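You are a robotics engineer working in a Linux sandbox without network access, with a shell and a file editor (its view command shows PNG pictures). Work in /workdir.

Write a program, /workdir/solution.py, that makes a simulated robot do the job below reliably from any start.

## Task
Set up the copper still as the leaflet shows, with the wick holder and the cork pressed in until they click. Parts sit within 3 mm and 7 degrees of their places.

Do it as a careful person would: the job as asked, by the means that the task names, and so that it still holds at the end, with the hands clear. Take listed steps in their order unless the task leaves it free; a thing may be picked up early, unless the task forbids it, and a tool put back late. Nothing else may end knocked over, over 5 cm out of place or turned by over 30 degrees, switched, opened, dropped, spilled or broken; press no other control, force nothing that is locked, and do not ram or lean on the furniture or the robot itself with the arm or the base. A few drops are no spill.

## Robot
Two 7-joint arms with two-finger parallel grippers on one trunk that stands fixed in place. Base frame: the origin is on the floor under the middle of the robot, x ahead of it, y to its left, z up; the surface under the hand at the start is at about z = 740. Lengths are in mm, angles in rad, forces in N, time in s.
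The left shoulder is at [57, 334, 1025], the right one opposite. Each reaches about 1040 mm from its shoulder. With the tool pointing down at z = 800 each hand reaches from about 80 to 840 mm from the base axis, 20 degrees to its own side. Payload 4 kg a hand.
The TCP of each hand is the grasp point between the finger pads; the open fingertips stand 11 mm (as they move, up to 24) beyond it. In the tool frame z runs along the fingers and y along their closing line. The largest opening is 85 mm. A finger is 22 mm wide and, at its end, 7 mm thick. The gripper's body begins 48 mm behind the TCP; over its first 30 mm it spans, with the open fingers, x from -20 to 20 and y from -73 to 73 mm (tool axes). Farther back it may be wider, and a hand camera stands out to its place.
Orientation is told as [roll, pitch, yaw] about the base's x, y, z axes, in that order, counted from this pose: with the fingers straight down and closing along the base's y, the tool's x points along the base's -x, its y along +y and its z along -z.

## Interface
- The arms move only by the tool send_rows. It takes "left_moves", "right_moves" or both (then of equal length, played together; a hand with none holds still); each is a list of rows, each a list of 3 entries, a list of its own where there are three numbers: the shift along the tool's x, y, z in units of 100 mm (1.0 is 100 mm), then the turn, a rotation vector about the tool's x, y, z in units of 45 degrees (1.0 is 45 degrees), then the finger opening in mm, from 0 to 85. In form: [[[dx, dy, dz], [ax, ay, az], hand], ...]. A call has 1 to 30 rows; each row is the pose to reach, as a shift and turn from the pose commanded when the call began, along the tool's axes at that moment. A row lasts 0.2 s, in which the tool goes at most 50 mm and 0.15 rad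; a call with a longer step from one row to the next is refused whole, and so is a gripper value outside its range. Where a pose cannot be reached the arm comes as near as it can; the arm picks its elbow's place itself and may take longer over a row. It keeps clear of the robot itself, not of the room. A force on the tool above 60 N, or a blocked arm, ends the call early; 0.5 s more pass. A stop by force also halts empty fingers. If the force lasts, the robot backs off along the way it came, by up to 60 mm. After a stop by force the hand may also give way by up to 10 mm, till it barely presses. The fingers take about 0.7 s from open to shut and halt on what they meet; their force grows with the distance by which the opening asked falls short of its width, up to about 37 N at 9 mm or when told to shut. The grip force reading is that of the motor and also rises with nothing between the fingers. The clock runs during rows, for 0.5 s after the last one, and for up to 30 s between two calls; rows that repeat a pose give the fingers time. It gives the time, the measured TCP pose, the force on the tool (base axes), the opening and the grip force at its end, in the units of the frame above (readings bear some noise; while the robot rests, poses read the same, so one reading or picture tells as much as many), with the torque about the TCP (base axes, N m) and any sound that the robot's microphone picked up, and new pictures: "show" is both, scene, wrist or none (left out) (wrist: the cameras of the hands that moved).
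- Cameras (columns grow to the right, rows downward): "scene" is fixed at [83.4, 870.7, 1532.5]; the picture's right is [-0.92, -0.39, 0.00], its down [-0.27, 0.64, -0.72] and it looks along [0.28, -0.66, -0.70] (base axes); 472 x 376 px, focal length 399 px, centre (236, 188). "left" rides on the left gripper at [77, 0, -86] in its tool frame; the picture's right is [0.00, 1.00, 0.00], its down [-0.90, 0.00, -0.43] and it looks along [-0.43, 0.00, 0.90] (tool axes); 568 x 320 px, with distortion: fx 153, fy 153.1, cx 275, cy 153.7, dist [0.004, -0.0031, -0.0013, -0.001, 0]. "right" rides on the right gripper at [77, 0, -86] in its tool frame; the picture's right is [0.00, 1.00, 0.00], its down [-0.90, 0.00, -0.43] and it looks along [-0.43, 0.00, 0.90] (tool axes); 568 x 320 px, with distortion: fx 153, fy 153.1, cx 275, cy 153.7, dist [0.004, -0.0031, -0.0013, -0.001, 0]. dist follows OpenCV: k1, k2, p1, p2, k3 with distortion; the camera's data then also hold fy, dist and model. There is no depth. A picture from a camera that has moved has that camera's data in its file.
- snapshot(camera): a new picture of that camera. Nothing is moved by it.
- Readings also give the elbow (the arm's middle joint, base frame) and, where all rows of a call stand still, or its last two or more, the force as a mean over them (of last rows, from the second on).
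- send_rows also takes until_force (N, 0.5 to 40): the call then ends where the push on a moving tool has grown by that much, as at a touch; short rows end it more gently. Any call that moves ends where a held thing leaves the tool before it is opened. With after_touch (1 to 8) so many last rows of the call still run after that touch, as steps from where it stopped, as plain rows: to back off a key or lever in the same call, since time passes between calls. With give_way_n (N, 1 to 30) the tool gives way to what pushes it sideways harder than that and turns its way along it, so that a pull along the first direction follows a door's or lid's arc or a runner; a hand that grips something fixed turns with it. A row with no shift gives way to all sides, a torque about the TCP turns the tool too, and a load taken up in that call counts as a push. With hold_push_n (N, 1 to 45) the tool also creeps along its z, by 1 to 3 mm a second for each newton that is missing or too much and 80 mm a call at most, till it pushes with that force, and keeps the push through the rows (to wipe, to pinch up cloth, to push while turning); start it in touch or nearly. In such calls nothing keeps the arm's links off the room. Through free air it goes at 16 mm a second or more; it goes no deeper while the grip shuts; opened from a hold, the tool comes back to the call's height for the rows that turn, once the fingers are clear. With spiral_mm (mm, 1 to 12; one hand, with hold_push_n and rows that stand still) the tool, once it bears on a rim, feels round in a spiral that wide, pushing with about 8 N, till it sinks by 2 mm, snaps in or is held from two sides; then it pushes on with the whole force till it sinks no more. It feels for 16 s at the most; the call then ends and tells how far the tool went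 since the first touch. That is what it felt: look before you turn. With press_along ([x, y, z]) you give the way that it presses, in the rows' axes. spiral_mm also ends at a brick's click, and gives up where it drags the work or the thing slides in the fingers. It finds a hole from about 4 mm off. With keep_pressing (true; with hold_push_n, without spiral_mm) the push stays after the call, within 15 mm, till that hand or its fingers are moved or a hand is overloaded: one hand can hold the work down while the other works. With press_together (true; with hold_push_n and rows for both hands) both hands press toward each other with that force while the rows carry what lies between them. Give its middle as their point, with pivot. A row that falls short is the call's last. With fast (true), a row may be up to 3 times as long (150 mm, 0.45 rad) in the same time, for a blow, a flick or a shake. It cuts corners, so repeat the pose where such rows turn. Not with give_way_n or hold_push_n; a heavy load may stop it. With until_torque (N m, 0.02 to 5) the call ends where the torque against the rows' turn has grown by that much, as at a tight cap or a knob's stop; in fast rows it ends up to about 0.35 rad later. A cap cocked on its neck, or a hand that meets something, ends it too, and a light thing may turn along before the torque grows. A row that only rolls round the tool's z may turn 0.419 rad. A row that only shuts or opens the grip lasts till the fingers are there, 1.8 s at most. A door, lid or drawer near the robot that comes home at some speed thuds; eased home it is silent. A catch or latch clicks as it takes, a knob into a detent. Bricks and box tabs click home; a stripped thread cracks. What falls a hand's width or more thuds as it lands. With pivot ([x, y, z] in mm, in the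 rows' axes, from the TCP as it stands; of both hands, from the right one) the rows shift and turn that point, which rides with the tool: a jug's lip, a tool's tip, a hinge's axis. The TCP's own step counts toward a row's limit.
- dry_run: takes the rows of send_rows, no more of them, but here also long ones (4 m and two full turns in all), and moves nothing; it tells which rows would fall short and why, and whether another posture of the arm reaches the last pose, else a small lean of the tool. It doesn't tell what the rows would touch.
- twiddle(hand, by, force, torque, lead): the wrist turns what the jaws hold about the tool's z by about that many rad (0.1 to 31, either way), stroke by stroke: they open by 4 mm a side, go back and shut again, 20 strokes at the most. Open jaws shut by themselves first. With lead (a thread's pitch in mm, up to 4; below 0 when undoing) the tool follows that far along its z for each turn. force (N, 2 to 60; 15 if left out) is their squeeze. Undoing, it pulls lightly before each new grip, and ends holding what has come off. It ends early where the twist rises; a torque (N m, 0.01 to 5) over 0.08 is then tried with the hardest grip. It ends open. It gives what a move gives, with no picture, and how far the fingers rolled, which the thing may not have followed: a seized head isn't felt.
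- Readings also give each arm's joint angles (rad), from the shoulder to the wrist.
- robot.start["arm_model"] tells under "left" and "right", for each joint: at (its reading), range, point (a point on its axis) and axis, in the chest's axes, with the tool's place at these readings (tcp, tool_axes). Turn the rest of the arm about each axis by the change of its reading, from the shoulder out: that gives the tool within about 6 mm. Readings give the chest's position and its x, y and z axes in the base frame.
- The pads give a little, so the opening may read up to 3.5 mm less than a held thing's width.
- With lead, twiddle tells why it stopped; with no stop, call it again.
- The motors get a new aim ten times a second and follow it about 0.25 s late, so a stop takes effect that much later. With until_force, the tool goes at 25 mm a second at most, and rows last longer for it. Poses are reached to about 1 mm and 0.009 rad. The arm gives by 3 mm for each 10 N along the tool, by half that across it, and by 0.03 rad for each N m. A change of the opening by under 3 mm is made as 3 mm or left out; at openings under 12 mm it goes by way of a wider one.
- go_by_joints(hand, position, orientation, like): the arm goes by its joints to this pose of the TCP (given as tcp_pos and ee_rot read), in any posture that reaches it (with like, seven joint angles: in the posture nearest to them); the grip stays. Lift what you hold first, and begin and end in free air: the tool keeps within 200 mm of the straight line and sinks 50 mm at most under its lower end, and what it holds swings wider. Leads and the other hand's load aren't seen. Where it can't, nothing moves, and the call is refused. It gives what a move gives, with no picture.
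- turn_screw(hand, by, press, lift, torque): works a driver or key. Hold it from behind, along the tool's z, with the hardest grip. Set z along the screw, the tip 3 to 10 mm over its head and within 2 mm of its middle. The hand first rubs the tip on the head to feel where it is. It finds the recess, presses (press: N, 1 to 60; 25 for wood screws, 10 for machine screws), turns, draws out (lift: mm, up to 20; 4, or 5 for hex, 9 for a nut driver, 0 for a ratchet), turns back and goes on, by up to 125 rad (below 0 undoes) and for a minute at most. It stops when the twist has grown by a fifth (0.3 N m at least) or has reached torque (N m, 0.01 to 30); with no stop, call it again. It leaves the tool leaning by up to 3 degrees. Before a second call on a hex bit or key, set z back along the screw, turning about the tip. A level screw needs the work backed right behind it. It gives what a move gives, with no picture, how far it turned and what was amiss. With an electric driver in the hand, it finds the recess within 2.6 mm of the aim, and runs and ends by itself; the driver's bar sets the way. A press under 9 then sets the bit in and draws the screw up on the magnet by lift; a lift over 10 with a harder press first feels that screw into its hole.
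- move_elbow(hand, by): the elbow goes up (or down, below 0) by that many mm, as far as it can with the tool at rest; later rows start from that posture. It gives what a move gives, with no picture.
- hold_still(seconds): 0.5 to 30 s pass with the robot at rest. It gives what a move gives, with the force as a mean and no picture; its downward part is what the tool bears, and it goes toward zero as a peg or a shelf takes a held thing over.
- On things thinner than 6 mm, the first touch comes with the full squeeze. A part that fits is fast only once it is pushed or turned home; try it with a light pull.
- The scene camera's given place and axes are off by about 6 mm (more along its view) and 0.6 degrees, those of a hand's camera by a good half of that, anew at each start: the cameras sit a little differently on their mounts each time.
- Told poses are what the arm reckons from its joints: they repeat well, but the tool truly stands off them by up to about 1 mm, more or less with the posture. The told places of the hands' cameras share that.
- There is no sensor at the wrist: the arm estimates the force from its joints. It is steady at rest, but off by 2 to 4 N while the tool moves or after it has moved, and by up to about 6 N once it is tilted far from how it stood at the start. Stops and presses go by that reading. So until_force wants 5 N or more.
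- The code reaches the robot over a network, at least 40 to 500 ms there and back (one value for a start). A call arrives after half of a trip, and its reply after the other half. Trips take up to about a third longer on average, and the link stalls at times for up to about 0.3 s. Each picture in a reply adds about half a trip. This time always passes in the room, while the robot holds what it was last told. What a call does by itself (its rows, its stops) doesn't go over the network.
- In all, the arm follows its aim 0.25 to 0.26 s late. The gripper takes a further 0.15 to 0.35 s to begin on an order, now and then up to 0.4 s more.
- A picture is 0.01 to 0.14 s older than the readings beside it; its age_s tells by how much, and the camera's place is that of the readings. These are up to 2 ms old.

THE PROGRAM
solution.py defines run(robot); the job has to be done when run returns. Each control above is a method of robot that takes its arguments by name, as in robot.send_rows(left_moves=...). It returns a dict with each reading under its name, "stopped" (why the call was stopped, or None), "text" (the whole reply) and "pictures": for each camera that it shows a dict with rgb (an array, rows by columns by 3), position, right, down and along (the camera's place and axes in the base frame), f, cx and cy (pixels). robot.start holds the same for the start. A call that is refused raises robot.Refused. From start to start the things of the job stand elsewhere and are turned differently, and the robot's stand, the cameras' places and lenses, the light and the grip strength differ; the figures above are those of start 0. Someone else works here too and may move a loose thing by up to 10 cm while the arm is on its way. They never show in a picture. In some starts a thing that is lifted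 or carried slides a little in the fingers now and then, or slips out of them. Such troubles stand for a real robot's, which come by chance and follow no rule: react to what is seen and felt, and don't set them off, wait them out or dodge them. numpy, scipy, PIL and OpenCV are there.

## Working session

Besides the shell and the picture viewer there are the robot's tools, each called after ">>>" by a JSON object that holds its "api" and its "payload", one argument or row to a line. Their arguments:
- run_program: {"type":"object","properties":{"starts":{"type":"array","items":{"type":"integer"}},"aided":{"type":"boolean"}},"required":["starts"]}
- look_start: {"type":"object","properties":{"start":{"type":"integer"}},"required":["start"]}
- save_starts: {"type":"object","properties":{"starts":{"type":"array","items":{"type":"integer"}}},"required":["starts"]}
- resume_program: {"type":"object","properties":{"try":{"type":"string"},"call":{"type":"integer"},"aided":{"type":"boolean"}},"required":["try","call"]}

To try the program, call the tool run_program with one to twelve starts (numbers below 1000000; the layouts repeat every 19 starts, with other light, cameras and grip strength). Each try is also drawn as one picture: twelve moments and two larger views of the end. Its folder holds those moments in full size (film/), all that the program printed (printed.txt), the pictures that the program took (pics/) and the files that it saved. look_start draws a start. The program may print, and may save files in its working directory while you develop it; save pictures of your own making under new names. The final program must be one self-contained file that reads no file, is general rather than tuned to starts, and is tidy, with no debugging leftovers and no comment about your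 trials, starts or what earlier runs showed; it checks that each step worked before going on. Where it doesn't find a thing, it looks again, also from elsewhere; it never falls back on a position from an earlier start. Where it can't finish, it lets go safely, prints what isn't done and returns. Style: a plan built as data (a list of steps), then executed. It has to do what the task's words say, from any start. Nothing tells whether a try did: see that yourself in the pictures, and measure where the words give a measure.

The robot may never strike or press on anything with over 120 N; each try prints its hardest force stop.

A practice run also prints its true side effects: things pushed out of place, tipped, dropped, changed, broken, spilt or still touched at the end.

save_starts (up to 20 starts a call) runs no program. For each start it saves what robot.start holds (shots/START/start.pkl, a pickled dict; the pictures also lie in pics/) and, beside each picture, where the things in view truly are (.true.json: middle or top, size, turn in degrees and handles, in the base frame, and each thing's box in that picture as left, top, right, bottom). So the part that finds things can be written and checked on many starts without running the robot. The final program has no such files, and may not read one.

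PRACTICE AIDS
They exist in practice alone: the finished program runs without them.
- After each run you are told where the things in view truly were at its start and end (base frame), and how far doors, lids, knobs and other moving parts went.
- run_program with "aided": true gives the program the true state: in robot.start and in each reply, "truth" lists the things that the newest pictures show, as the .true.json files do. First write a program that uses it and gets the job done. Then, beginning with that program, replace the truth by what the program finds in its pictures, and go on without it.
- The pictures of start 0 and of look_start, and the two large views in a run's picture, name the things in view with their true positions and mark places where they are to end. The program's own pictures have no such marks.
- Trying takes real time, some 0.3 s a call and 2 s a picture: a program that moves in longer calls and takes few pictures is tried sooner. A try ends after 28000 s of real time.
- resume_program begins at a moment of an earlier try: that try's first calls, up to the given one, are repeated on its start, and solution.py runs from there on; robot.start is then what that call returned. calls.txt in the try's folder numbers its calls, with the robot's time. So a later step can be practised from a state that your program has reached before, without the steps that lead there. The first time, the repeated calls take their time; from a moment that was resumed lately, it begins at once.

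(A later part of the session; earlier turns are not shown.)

```bash
cd /workdir && wc -l src/*.py && cat src/75_grasp.py
```

```text
    82 src/00_head.py
   156 src/10_shape.py
    87 src/20_models.py
    35 src/25_gripper.py
   181 src/30_camera.py
   281 src/40_find.py
   111 src/45_kit.py
    96 src/50_room.py
   414 src/60_hand.py
   141 src/65_search.py
   210 src/70_survey.py
   224 src/75_grasp.py
    37 src/80_plan.py
   364 src/85_build.py
  2419 total


# ---------------------------------------------------------------- choosing how to take a part

@dataclass(eq=False)
class Hold:
    """One way of having a part in the fingers: the tool's pose in the part's frame, the part's width,
    and the middle of where the pads touch it."""
    cost: float
    shape: Shape
    tool: np.ndarray
    width: float
    pivot: np.ndarray

    @cached_property
    def clean(self):
        """Whether nothing but the pads touches the part."""
        boxes = np.vstack([finger_boxes(self.width + 3), HAND_BOXES])
        return box_clearance(boxes, carry(inverse(self.tool), self.shape.points)) > 1


@dataclass
class Berth:
    """Where a part is while it is taken or let go of, and how wide the fingers open there."""
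    cost: float
    place: np.ndarray
    opening: float


@dataclass
class Transfer:
    """Which hand takes a part how, where from and where to."""
    cost: float
    hand: Hand
    hold: Hold
    start: Berth
    end: Berth


@lru_cache(maxsize=None)
def holds_of(kind):
    """The ways in which the pads get a good line on a part, in families that have the tool turned alike."""
    families = []
    for grip in kind.grips:
        line, tip = np.linspace(grip.start, grip.end, 60), fingertip(grip.width)
        span = np.linalg.norm(line[-1] - line[0])
        step = 1.5 if span < 14 else 3.0
        offsets = np.array(list(itertools.product(np.arange(-12, 13, step), (0,), np.arange(-3, 9 + min(span, 20), step))))
        for flip, lean in itertools.product((0, np.pi) if kind.period or not grip.leans else (0,),
                                            np.arange(-10, 11) / 4 if grip.leans else (0,)):
            axes, family = turn(grip.turned) @ tool_axes(flip, lean), []
            x, _, z = np.moveaxis((line - line[-1]) @ axes - offsets[:, None], -1, 0)
            touches = (np.abs(x) < PAD - 1) & (z < -1) & (z > -30)
            for i in np.flatnonzero(touches.mean(1) * span > grip.least):
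                aside, deep = x[i, touches[i]].mean(), -z[i, touches[i]].mean()
                cost = 10 / (touches[i].mean() * span) + (aside / 8) ** 2 + 2 / deep + deep / 60
                family.append(Hold(cost, kind.shape, pose(line[-1] + axes @ (offsets[i] - UP * tip), axes),
                                   grip.width, line[touches[i]].mean(0)))
            families.append(sorted(family, key=lambda hold: hold.cost))
    return [family for family in families if family]


def spins_of(kind, place):
    """The poses that a part at this place has when it is turned into itself."""
    if kind.period:
        return [place @ pose(yaw=yaw) for yaw in np.arange(0, WHOLE - 0.1, kind.period)]
    level, count = (np.arctan2(place[2, 1], place[2, 0]), 96) if tilt_of(place) > 0.1 else (-yaw_of(place), 36)
    return [place @ pose(yaw=level + yaw) for yaw in np.arange(count) * WHOLE / count]


@lru_cache(maxsize=None)
def hand_skin(width, opening):
    """Points on the open fingers; and on the whole hand, with the fingertips as they close to a width."""
    fingers = np.vstack([skin(*box, 4.0) for box in finger_boxes(opening)[[0, 1, 5, 6]]])
    coarse = np.vstack([finger_boxes(opening)[[2, 3, 4, 7, 8, 9]], HAND_BOXES]) + [[-3], [3]]
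    others = [skin(*box, 4.0) for box in finger_boxes(width)[::5]] + [skin(*box, 12.0) for box in coarse]
    return len(fingers), np.vstack([fingers, *others]).T.astype(np.float32)


class Site:
    """A place where a part is to be taken or left, straight from above.  It keeps how high
    the hand has to stay round it, for several clearances."""
    CLEARANCES, DREADS = (1.5, 3, 5, 8), (np.inf, 4.0, 1.0, 0.3, 0.0)
    SPAN = 330

    def __init__(self, room, thing, place, rise=50.0):
        self.kind, self.rise = KINDS[thing.name], rise
        self.places = np.array(spins_of(self.kind, place))
        self.corner = np.r_[place[:2, 3] - self.SPAN - 0.5, 0]
        others = self.relief(np.vstack([body.points + UP * 2 * body.margin for body in room.bodies([thing])]), 13)
        self.heights = np.stack([cv2.dilate(others, disc(c)).ravel() + c / 2.5 for c in self.CLEARANCES])
        self.own = cv2.dilate(self.relief(carry(place, thing.shape.points), 5), disc(1)).ravel()
        self.turns, self.strain, self.berth = map(lru_cache(maxsize=None), (self.turns, self.strain, self.berth))

    def relief(self, points, gap):
        """The greatest height of the points over each square millimetre, with narrow gaps closed."""
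        heights = np.full((2 * self.SPAN,) * 2, TABLE, np.float32)
        cells = (points - self.corner)[:, :2].astype(int)
        within = ((cells >= 0) & (cells < 2 * self.SPAN)).all(1)
        np.maximum.at(heights, tuple(cells[within].T), points[within, 2].astype(np.float32))
        return cv2.morphologyEx(heights, cv2.MORPH_CLOSE, np.ones((gap, gap)))

    def crowding(self, tool, width, opening):
        """What it costs that the hand comes near to things."""
        fingers, points = hand_skin(width, opening)
        x, y, z = np.float32(tool[:3, :3]) @ points + np.float32(tool[:3, 3] - self.corner)[:, None]
        cells = x.astype(int) * 2 * self.SPAN + y.astype(int)
        if (z[:fingers] < self.own.take(cells[:fingers])).any():
            return np.inf
        return self.DREADS[(z > self.heights.take(cells, axis=1, mode="clip")).all(1).sum()]

    def turns(self, hand, lead):
        """The part's spins that suit a family of holds, the likeliest first, with what their slants cost."""
        tools = self.places @ lead.tool
        outward = unit((tools[0, :3, 3] - hand.chain.shoulder) * (1, 1, 0))
        tilts, rolls = np.arccos(np.clip(-tools[:, 2, 2], -1, 1)), np.abs(tools[:, 2, 1])
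        costs = 0.7 * tilts ** 2 + 0.1 * (1 - tools[:, :3, 0] @ outward) + 5 * rolls ** 2
        return [(costs[i], i) for i in np.argsort(costs) if tilts[i] < 1.65 and (rolls[i] < 0.55 or len(tools) == 1)]

    def strain(self, hand, lead, spin):
        """What the arm's posture costs for a family of holds, down there and above."""
        tools = [shifted(self.places[spin] @ lead.tool, UP * up) for up in (self.rise, 0)]
        if not hand.chain.in_reach(tools[0]) or hand.clearance(tools[0], HAND_BOXES) < ROOMY + 2:
            return np.inf
        postures = [hand.chain.posture(tool) for tool in tools]
        for margin, cost in ((25, 0.0), (8, 2.5)):
            ease = min(hand.ease(joints, margin) for joints in postures)
            if ease > 0:
                return cost + 2 * max(0, 0.55 - ease) if ease > LEEWAY else np.inf
        return np.inf

    def berth(self, hand, lead, hold):
        """The best way for a hand to be here with a hold, or None."""
        best, limit = None, 8.0
        tips = carry(hold.tool, corners(finger_boxes(hold.width)[::5]).reshape(-1, 3))
        lowest = (self.places[:, 2, :3] @ tips.T).min(1) + self.places[:, 2, 3]
        for slant, spin in self.turns(hand, lead):
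            if slant >= limit:
                break
            base = slant + self.strain(hand, lead, spin) if lowest[spin] > TABLE + 0.6 else np.inf
            for extra, pinch in ((6, 1.2), (10, 0.3), (15, 0.0), (45, 1.0)):
                if base + pinch < limit:
                    opening = min(max(hold.width + extra, 14), 85)
                    cost = base + pinch + self.crowding(self.places[spin] @ hold.tool, hold.width, opening)
                    if cost < limit:
                        best, limit = Berth(cost, self.places[spin], opening), cost - 0.03
        return best


def plan_transfer(hands, here, there, limit, backward=False):
    """The best way under the limit for one of the hands to bring a part from one site to another, or None.
    backward: the second site is the likelier one to rule a hold out."""
    best, options = None, []
    for family, hand in itertools.product(holds_of(here.kind), hands):
        turns = [site.turns(hand, family[0]) for site in (here, there)]
        if all(turns):
            whim = hand.failures // 2 * (1 + np.sin(1e3 * family[0].cost * hand.failures))      # after failures, try otherwise
            options.append((family[0].cost + turns[0][0][0] + turns[1][0][0] + whim, family, hand))
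    for least, family, hand in sorted(options, key=first):
        sites, lead = (there, here) if backward else (here, there), family[0]
        if least >= limit or not all(any(site.strain(hand, lead, spin) < np.inf for _, spin in site.turns(hand, lead))
                                     for site in sites):
            continue
        for hold in family:
            cost, berths = least + hold.cost - lead.cost, []
            for site in sites:
                berth = cost < limit and hold.clean and site.berth(hand, lead, hold)
                cost += berth.cost - site.turns(hand, lead)[0][0] if berth else np.inf
                berths.append(berth)
            if cost < limit:
                best, limit = Transfer(cost, hand, hold, *berths[::-1 if backward else 1]), 0.93 * cost
    return best


def free_spots(room, thing):
    """Open places on the table, those that are roomy and near to the thing first."""
    others = np.vstack([body.points[::3, :2] for body in room.bodies([thing])])
    low, high = room.table.min(0) + 70, room.table.max(0) - 110
    grid = np.stack(np.meshgrid(*[np.arange(a, b, 25) for a, b in zip(low, high)]), -1).reshape(-1, 2)
    free = cKDTree(others).query(grid)[0] - thing.shape.reach
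    worth = (np.minimum(free, 110) - np.linalg.norm(grid - thing.middle[:2], axis=1) / 8
             - np.maximum(np.linalg.norm(np.abs(grid) - (57, 250), axis=1) - 520, 0))
    spots = []
    for i in np.argsort(-worth):
        if free[i] > 20 and len(spots) < 6 and all(np.linalg.norm(grid[i] - spot) > 90 for spot in spots):
            spots.append(grid[i])
    return spots


def stops_at(room, thing, spot, rest):
    """The sites on a spot of the table where a thing rests so, turned this way and that."""
    for yaw in np.arange(0, max(KINDS[thing.name].period_at(rest), 0.1), np.pi / 3):
        place = pose(yaw=yaw) @ rest
        yield Site(room, thing, shifted(place, (*(spot - carry(place, thing.shape.middle)[:2]), TABLE)))


def plan_tipping(hands, thing, here, tilts, limit):
    """The best way to set a thing down in the open at the first of these tilts that can be had, or None."""
    best, room = None, hands[0].room
    for tilt in tilts:
        for spot in free_spots(room, thing)[:4]:
            for stop in stops_at(room, thing, spot, tipped(thing.shape, tilt)):
                best = plan_transfer(hands, here, stop, 0.9 * best.cost if best else limit) or best
        if best:
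            break
    return best


def plan_relay(hands, thing, here, there, limit):
    """The best way to set a thing down in the open so that it can be brought on from there, or None.
    With no site to bring it to, it is to be stood up on the spot."""
    best, room, rests = None, hands[0].room, here.kind.rests
    like_now = sorted(rests, key=lambda rest: abs(tilt_of(rest) - min(tilt_of(thing.pose), np.pi / 2)))
    for rest, spot in itertools.product(like_now, free_spots(room, thing)):
        goal = there or next(stops_at(room, thing, spot, rests[0]))
        for stop in stops_at(room, thing, spot, rest):
            relay = plan_transfer(hands, here, stop, limit - 1.5)
            onward = relay and plan_transfer(hands, stop, goal, limit - relay.cost, backward=True)
            if onward:
                best, limit = relay, 0.9 * (relay.cost + onward.cost)
                best.total = relay.cost + onward.cost  # DEV
        if best:
            return best
    return None
```

```bash
cd /workdir && cat src/80_plan.py src/85_build.py
```

```text
# ---------------------------------------------------------------- the plan

@dataclass(frozen=True)
class Step:
    """A part, the things that take it, where its origin ends on the board, and how deep the hand brings it
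    into them.  drop: how far it slides on by itself, where the fingers have no room to follow."""
    part: str
    onto: tuple
    seat: tuple
    depth: float
    clicks: bool = False
    drop: float = 0.0


ATTEMPTS = 12      # at each step

PLAN = [
    Step("lamp", ("board",), (BOILER_X, 0, 18), 3.5),
    Step("flask", ("board",), (COOLER_X, 0, 18), 3.5),
    Step("wick holder", ("lamp",), (BOILER_X, 0, 37), 8, clicks=True),
    Step("funnel", ("flask",), (COOLER_X, 0, 56), 12),
    *[Step(leg, ("board",), tuple(socket), 12) for leg, socket in zip(LEGS, thirds(52, BOILER_X, 20))],
    Step("trivet", ("board",), (BOILER_X, 0, 72), 12),
    Step("tripod", ("board",), (COOLER_X, 0, 18), 8),
    Step("boiler", ("trivet",), (BOILER_X, 0, 76), 8),
    Step("can", ("tripod",), (COOLER_X, 0, 102), 8),
    Step("sieve", ("boiler",), (BOILER_X, 0, 131), 14),
    Step("coil", ("can",), (COOLER_X, 0, 92), 12, drop=8),
    Step("column", ("boiler",), (BOILER_X, 0, 135), 10),
    Step("lid", ("coil",), (COOLER_X, 0, 190), 28),
    Step("basket", ("column",), (BOILER_X, 0, 153), 38),
    Step("dome", ("column",), (BOILER_X, 0, 181), 10),
    Step("pipe", ("dome", "coil"), (5, 0, 209), 10),
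    Step("cork", ("pipe",), (BOILER_X, 0, 258), 9, clicks=True),
    Step("thermometer", ("cork",), (BOILER_X, 0, 258), 22)]


# ---------------------------------------------------------------- handling the parts

PROUD = 3.0      # how far a part that has not clicked yet stands above its seat, roughly


def mouth_of(thing):
    """The piece of a thing that takes the next part, and the middle of its top in the thing's frame."""
    piece = PIPE_HEAD if thing.shape is PIPE else thing.shape
    return piece, np.r_[piece.lathes[0].origin[:2], piece.points[:, 2].max()]


class Builder(Crew):
    """Carries out the steps of the plan."""

    def __init__(self, robot):
        super().__init__(robot)
        self.plan = None      # the newest transfer
        self.relayed = set()      # the parts that have been set down on their way

    def nominal(self, name):
        return self.room.things["board"].pose @ pose(next(step.seat for step in PLAN if step.part == name))

    # -- looking closely

    def sight(self, thing, shape, shots, turns, span):
        """Corrects a thing's pose by pictures of it or of a piece of it; tells whether it shows there."""
        place, support = fit_widely(shape, thing.pose, shots, self.others(thing), turns, span)
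        note("sight", thing.name, round(support, 2), place[:3, 3] - thing.pose[:3, 3], round(np.degrees(turn_vector(place[:3, :3] @ thing.pose[:3, :3].T)[2]), 1), show=[(thing.name, place)], shots=len(shots))  # DEV
        if support > 0.3:
            thing.put(place)
        return support > 0.3

    def sight_board(self, hand, shot):
        board = self.room.things["board"]
        place, support = max((fit(BOARD, board.pose, [shot], (slack, slack, 2, 0, 0, slack / 300), self.others(board), spreads)
                              for slack, spreads in ((3, NARROW), (8, (9, *WIDE)))),
                             key=itemgetter(1))
        note("sight", "board", round(support, 2), place[:3, 3] - board.pose[:3, 3], round(np.degrees(wrap(yaw_of(place) - yaw_of(board.pose))), 1), show=[("board", place)])  # DEV
        if support < 0.3:
            self.find_board(hand)
            raise Trouble("the board has been moved")
        self.move_board(place)

    def mind_neighbours(self, shot):
        self.take_stock([shot])
        if self.room.missing:
            raise Trouble(f"the {' and the '.join(self.room.missing)} got out of place")

    def locate(self, hand, thing, facing):
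        """Looks at a loose thing and its neighbours from close above, and corrects its pose."""
        top = np.r_[thing.middle[:2], thing.body.high[2]]
        shots = [hand.look_at(top, 110 + thing.shape.reach / 2, slant, facing) for slant in (0.0, 0.55)]
        if not self.sight(thing, thing.shape, shots, KINDS[thing.name].period_at(thing.pose) > 0, 6):
            self.lose(thing)
        self.mind_neighbours(shots[0])

    def measure(self, hand, step, facing):
        """The pose in which a part fits the things that are to take it, as this hand's camera sees them."""
        if step.onto == ("board",):
            shot = hand.look_at(carry(self.room.things["board"].pose, (*step.seat[:2], 25)), 140, 0.0, facing)
            self.sight_board(hand, shot)
            self.mind_neighbours(shot)
            return self.nominal(step.part)
        should, are = [], []
        for parent in (self.room.things[name] for name in step.onto):
            piece, mouth = mouth_of(parent)
            shot = hand.look_at(carry(parent.pose, mouth), 140, 0.0, facing)
            self.sight_board(hand, shot)
            self.mind_neighbours(shot)
            if not self.sight(parent, piece, [shot], False, 3):
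                self.inspect(hand, parent)
            should.append(carry(self.nominal(parent.name), mouth) * (1, 1, 0))
            are.append(carry(parent.pose, mouth) * (1, 1, 0))
            note("parent", parent.name, (are[-1] - should[-1])[:2])  # DEV
        centre, off = np.mean(should, 0), np.mean(are, 0) - np.mean(should, 0)
        yaw = np.cross(should - centre, np.subtract(are, should))[:, 2].sum() / (np.square(should - centre).sum() + 1)
        return moved(self.nominal(step.part), np.r_[off, UP * yaw], centre)

    def inspect(self, hand, thing, proud=0.0):
        """Makes sure that a thing sits where it was fitted, or stands proud of there by so much,
        if need be from more sides; corrects its pose."""
        hand.take_turn()
        shots, turns = [hand.look()], KINDS[thing.name].period > 0
        for slant, yaw, enough in ((0.0, 0.0, 0.5), (0.6, 1.5, 0.48), (0.6, -1.5, 0.42)):
            top = np.r_[thing.middle[:2], thing.body.high[2]]
            shots.append(hand.look_at(top, 125, slant, heading_of(shots[0].tool) + yaw))
            if not slant:
                self.sight_board(hand, shots[-1])
            for slack, spreads in ((2, NARROW), (4, WIDE)):
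                place, support = fit(thing.shape, shifted(thing.pose, UP * proud), shots,
                                     (slack, slack, 2, 0.04, 0.04, slack / 40 * turns), self.others(thing), spreads)
                off = carry(place, thing.shape.middle) - thing.middle
                note("inspect", round(support, 2), "moved", off, "off", place[:3, 3] - self.nominal(thing.name)[:3, 3], "tilt", round(np.degrees(tilt_of(place)), 1), show=[(thing.name, place)], shots=len(shots))  # DEV
                if support > enough and np.hypot(*off[:2]) < 3.5 and abs(off[2] - proud) < 5 and tilt_of(place) < 0.09:
                    thing.put(pose(thing.pose[:3, 3] + off * (1, 1, 0), yaw=yaw_of(place)))
                    return
        self.fitted.remove(thing.name)
        thing.put(place)
        if support < enough:
            self.lose(thing)
        raise Trouble(f"the {thing.name} does not sit in its place")

    # -- taking

    def outline_way(self, thing, step):
        """The next transfer that brings a thing toward its seat, and whether it gets there with it.  A part that
        has fallen over is stood up first if it can stand; one that can't be turned so far is turned part way."""
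        kind, tilt, here = KINDS[thing.name], tilt_of(thing.pose), Site(self.room, thing, thing.pose)
        if kind.stands and tilt > 0.1:
            there, direct = None, plan_tipping(self.hands, thing, here, np.arange(0, 0.7 * kind.brink, 0.3), 12)
        else:
            there = Site(self.room, thing, shifted(self.nominal(step.part), UP * step.drop), step.depth + 28)
            direct = plan_transfer(self.hands, here, there, 12)
        awkward = not direct or direct.start.cost > 2 and thing.name not in self.relayed
        way = (awkward and plan_relay(self.hands, thing, here, there, direct.cost + 1 if direct else 18) or direct
               or plan_tipping(self.hands, thing, here, np.arange(0.6, tilt - 0.4, 0.3), 14))
        if not way:
            raise Trouble(f"there is no way to take the {thing.name}")
        return way, bool(there) and way is direct

    def choose(self, thing, step):
        """The same, but planned on close views of both its ends."""
        rough, final = self.outline_way(thing, step)
        hand, end = rough.hand, rough.end.place
        if final:
            end = shifted(self.measure(hand, step, heading_of(end @ rough.hold.tool)), UP * step.drop)
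        self.locate(hand, thing, heading_of(rough.start.place @ rough.hold.tool))
        plan = plan_transfer([hand], Site(self.room, thing, thing.pose),
                             Site(self.room, thing, end, step.depth + 28 if final else 50), 16)
        if not plan:
            raise Trouble(f"the {thing.name} lies otherwise than it seemed")
        note("plan", "" if final else f"relay{np.degrees(tilt_of(end)):.0f}", plan.hand.name, np.array([plan.hold.cost, plan.start.cost, plan.end.cost]), "tilts", np.degrees([np.pi - tilt_of(b.place @ plan.hold.tool) for b in (plan.start, plan.end)]).round(), "w", plan.hold.width, plan.start.opening, plan.end.opening)  # DEV
        return plan, final

    def pick(self, thing, plan):
        hand, hold, place = plan.hand, plan.hold, plan.start.place
        tool, hand.opening = place @ hold.tool, plan.start.opening
        hand.travel(hand.clear_above(tool, 20))
        seen, support = fit(thing.shape, place, [hand.look()], 3 * ON_TABLE, self.others(thing))
        note("hover", round(support, 2), (seen[:3, 3] - place[:3, 3]) @ tool[:3, :3], show=[(thing.name, seen)])  # DEV
        if support < 0.2 or np.linalg.norm(seen[:3, 3] - place[:3, 3]) > 4:
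            self.lose(thing)
            raise Trouble(f"the {thing.name} has been moved")
        if hand.feel_to(tool, 5, 9) > 2.5:
            hand.rise()
            self.lose(thing)
            raise Trouble(f"the fingers met something on their way to the {thing.name}")
        e0 = (hand.pose[:3, 3] - tool[:3, 3]) @ tool[:3, :3]  # DEV
        hand.grip(0)
        note("grip", e0, (hand.pose[:3, 3] - tool[:3, 3]) @ tool[:3, :3], "gap", round(hand.gap - hold.width, 1), hand.reading("force"))  # DEV
        if not -4.5 < hand.gap - hold.width < 3:
            hand.grip(plan.start.opening)
            hand.rise()
            self.lose(thing)
            raise Trouble(f"the fingers did not get the {thing.name}")
        planned, seen = inverse(hold.tool), inverse(hand.pose) @ shifted(place, (seen - place)[:3, 3] / 2)
        miss = np.r_[carry(seen, hold.pivot) - carry(planned, hold.pivot), turn_vector(seen[:3, :3] @ planned[:3, :3].T)]
        hand.hold = moved(planned, miss * (1, 0, 1, 0, 1, 0), carry(planned, hold.pivot))      # the pads align the rest
        hand.load = self.room.things.pop(thing.name)
        self.haunts.setdefault(thing.name, [place, self.nominal(thing.name)])
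        self.unracked.add(thing.name)
        self.plan = plan
        note("gripped")  # DEV
        hand.rise()
        self.follow_slip(hand, hand.look())

    def follow_slip(self, hand, shot):
        """Corrects how the load sits in the fingers if a picture shows that it has slid; tells whether it has."""
        thing, plan = hand.load, self.plan
        pull = shot.tool[:3, :3] @ -(plan.start.place @ plan.hold.tool)[2, :3]
        place = slip_of(shot, thing.shape, thing.pose, plan.hold.pivot, pull)
        note("hold", "slid" if place is not None else "", "gap", round(hand.gap - plan.hold.width, 1), show=[(thing.name, thing.pose if place is None else place)])  # DEV
        if place is None:
            return False
        swung = not np.allclose(place[:3, :3], thing.pose[:3, :3])
        thing.put(place)
        hand.hold = inverse(shot.tool) @ place
        if swung:
            raise Trouble(f"the {thing.name} has swung in the fingers")
        return True

    # -- setting down

    def bring_over(self, hand, place, height):
        """Holds the load above a place, by a height at least; returns the tool's pose for that place."""
        thing = hand.load
        for _ in range(3):
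            hand.travel(hand.clear_above(place @ inverse(hand.hold), height))
            shot = hand.look()
            if not self.follow_slip(hand, shot):
                break
        frame = pose(carry(thing.pose, self.plan.hold.pivot), shot.tool[:3, :3])
        seen = fit(thing.shape, thing.pose, [shot], (0.2, 1, 0.2, 0.005, 0.005, 0.005), (), (2, 1.5, 1, 1), frame)[0]
        aside = carry(inverse(frame) @ seen, self.plan.hold.pivot)[1]
        note("aside", round(aside, 1))  # DEV
        hand.hold = shifted(hand.hold, (0, aside, 0))
        return place @ inverse(hand.hold)

    def lower(self, hand, tool, depth, enough, beyond=5):
        """Lowers the load into what takes it by a depth, till it touches down or the tool is beyond its pose.  Where
        that isn't near enough to the pose, it feels round for the way in.  Returns how far above the pose it ends."""
        hand.feel_to(shifted(tool, UP * (depth + 3)), 5, 9)
        left = hand.feel_to(shifted(tool, -UP * beyond), 1.3, 6) - beyond
        note("insert", "err", (hand.pose[:3, 3] - tool[:3, 3])[:2], "left", round(left, 1), hand.reading("force"), hand.reading("torque") * 100, hand.link.readings["stopped"] is not None)  # DEV
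        for remedy, above in ((hand.push, enough), (hand.wiggle, enough),
                              (partial(hand.push, spiral_mm=4), max(enough, 0.4 * depth))):
            if depth and left > above:
                t0 = hand.link.readings["t"]  # DEV
                remedy()
                left = hand.pose[2, 3] - tool[2, 3]
                note("wiggle" if remedy == hand.wiggle else "push" if remedy == hand.push else "spiral", hand.pose[:3, 3] - tool[:3, 3], hand.reading("force"), round(hand.link.readings["t"] - t0), said(hand.link.readings))  # DEV
        return left

    def let_go(self, hand, place, opening):
        thing, hand.load = hand.load, None
        thing.put(place)
        self.room.add(thing)
        hand.grip(opening)
        hand.rise()

    def set_down(self, hand, place, opening):
        """Leaves the load at a place on the table or in a rack."""
        depth = 10 * (carry(place, hand.load.shape.points)[:, 2].min() > TABLE + 5)
        tool = self.bring_over(hand, place, 15)
        self.lower(hand, tool, depth, 2.5)
        self.let_go(hand, place, 85 if tilt_of(place) > 0.1 and hand.has_room(tool, 85) else opening)

    def put_back(self, hand):
        """Leaves the load where it was taken or, if that can't be, on an open spot."""
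        thing, start = hand.load, self.plan.start
        places = [start.place] if carry(start.place, thing.shape.points)[:, 2].min() < TABLE + 25 else []
        for way, spot, yaw in itertools.product((start.place, thing.pose), free_spots(self.room, thing), range(6)):
            place = pose(rotation=turn(UP * yaw) @ way[:3, :3])
            points = carry(place, thing.shape.points)
            places.append(shifted(place, np.r_[spot - points.mean(0)[:2], TABLE - points[:, 2].min()]))
        for place in places:
            tool = place @ inverse(hand.hold)
            if hand.has_room(tool, start.opening) and hand.route(hand.clear_above(tool, 15), 10):
                note("TROUBLE", "put back", places.index(place) if 0 else "")  # DEV
                self.set_down(hand, place, start.opening)
                return
        raise Trouble(f"there is no place for the {thing.name}")

    # -- fitting

    def insert(self, hand, step, berth):
        """Brings the load into its seat and, if it is one that clicks, tries to press it home at once."""
        thing, tool = hand.load, self.bring_over(hand, berth.place, step.depth + 4)
        if not hand.has_room(shifted(tool, UP * 2 * step.clicks), berth.opening):
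            raise Trouble(f"the {step.part} has slid too far in the fingers")
        enough = 5.0 if step.clicks else min(2.5, 0.6 * step.depth)
        left = self.lower(hand, tool, step.depth, enough, 0 if step.drop else 5)
        if not -3.5 - step.drop < left < enough:
            raise Trouble(f"the {step.part} does not go in")
        if step.clicks:
            hand.bear_down(32, left + 4)
        self.fitted.append(thing.name)
        self.let_go(hand, shifted(berth.place, -UP * step.drop), berth.opening)

    def press(self, hand, thing):
        """Pushes a part home with the fingertips, which shut a little above its shoulder."""
        shoulder, hand.opening = carry(thing.pose, KINDS[thing.name].grips[0].end), 24
        for lean, yaw in itertools.product((0, 0.2, -0.2, 0.4, -0.4), np.array([0, 1, -1, 2, -2, 3, -3, 4, -4, 6]) * np.pi / 6):
            axes, height = tool_axes(heading_of(hand.aim) + yaw, lean), 7.5 + 8 * abs(lean)
            tool = pose(shoulder + UP * height - axes[:, 2] * fingertip(0), axes)
            if hand.ease(hand.chain.posture(shifted(tool, UP * 20))) > LEEWAY + 0.1 and hand.has_room(tool, 24):
                break
        else:
            raise Trouble(f"the {thing.name} is out of reach")
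        hand.travel(hand.clear_above(tool, 15))
        if hand.feel_to(tool, 3, 7) < 2:
            hand.grip(0)
            note("press", round(hand.gap, 1), lean, hand.reading("force"))  # DEV
            hand.bear_down(42, height + 2)
            hand.grip(24)
        hand.rise()

    def fetch(self, step):
        """Brings a part into its seat, or else to where it can be taken better."""
        thing = self.room.things[step.part]
        if tilt_of(thing.pose) > 0.1:
            self.examine(thing)
        if (np.abs(thing.pose - self.nominal(step.part))[:3, 3] < (3, 3, 2)).all() and tilt_of(thing.pose) < 0.09:
            self.fitted.append(thing.name)
            return
        plan, final = self.choose(thing, step)
        self.pick(thing, plan)
        if final:
            self.insert(plan.hand, step, plan.end)
        else:
            self.relayed.add(thing.name)
            self.set_down(plan.hand, plan.end.place, plan.end.opening)

    def confirm(self, step, clicks):
        """Makes sure that a part sits in its seat, and presses it home if it should have clicked and has not."""
        hand, thing = self.plan.hand, self.room.things[step.part]
        if step.clicks and self.link.clicks == clicks:
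            self.inspect(hand, thing, PROUD)
            self.press(hand, thing)
            if self.link.clicks == clicks:
                self.fitted.remove(thing.name)
                thing.put(shifted(thing.pose, UP * PROUD))
                raise Trouble(f"the {step.part} does not click")
        self.inspect(hand, thing)

    def set_right(self):
        """After a mishap: frees the hands, and finds what has gone astray."""
        for hand in self.hands:
            if not hand.is_parked and (hand.adrift or hand.clearance(hand.aim, hand.boxes()) < ROOMY):
                hand.rise()
            if hand.load:
                self.put_back(hand)
        self.seek()

    def carry_out(self, step):
        note("STEP", step.part)  # DEV
        trouble, clicks = Trouble(f"the {step.part} does not get to its place"), self.link.clicks
        for hand in self.hands:
            hand.failures = 0
        for _ in range(ATTEMPTS):
            try:
                self.set_right()
                for earlier in PLAN[:PLAN.index(step)]:
                    if earlier.part not in self.fitted:
                        self.carry_out(earlier)
                if step.part not in self.room.things:
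                    self.room.missing[self.rack_of(step.part)], self.room.floor = None, TABLE + TALLEST
                    self.seek()
                if step.part not in self.room.things:
                    trouble = Trouble(f"the {step.part} is not to be found")
                    break
                if step.part not in self.fitted:
                    self.fetch(step)
                if step.part in self.fitted:
                    return self.confirm(step, clicks)
            except Trouble as reason:
                trouble = reason
                for hand in self.hands:
                    hand.failures += not hand.is_parked
                note("TROUBLE", reason)  # DEV
        raise trouble

    def withdraw(self):
        """Puts down what a hand still holds and takes both away from the table."""
        for hand in sorted(self.hands, key=lambda hand: hand.is_parked):
            if self.room and not hand.is_parked:
                for action in (hand.rise, lambda: hand.load and self.put_back(hand), hand.park):
                    with contextlib.suppress(Trouble):
                        action()


def run(robot):
    builder = Builder(robot)
    try:
        builder.survey()
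        for step in PLAN:
            builder.carry_out(step)
        print("The still is set up.")
    except Trouble as reason:
        print(f"Given up, as {reason}. Not fitted:", ", ".join(step.part for step in PLAN if step.part not in builder.fitted))
    finally:
        builder.withdraw()
```

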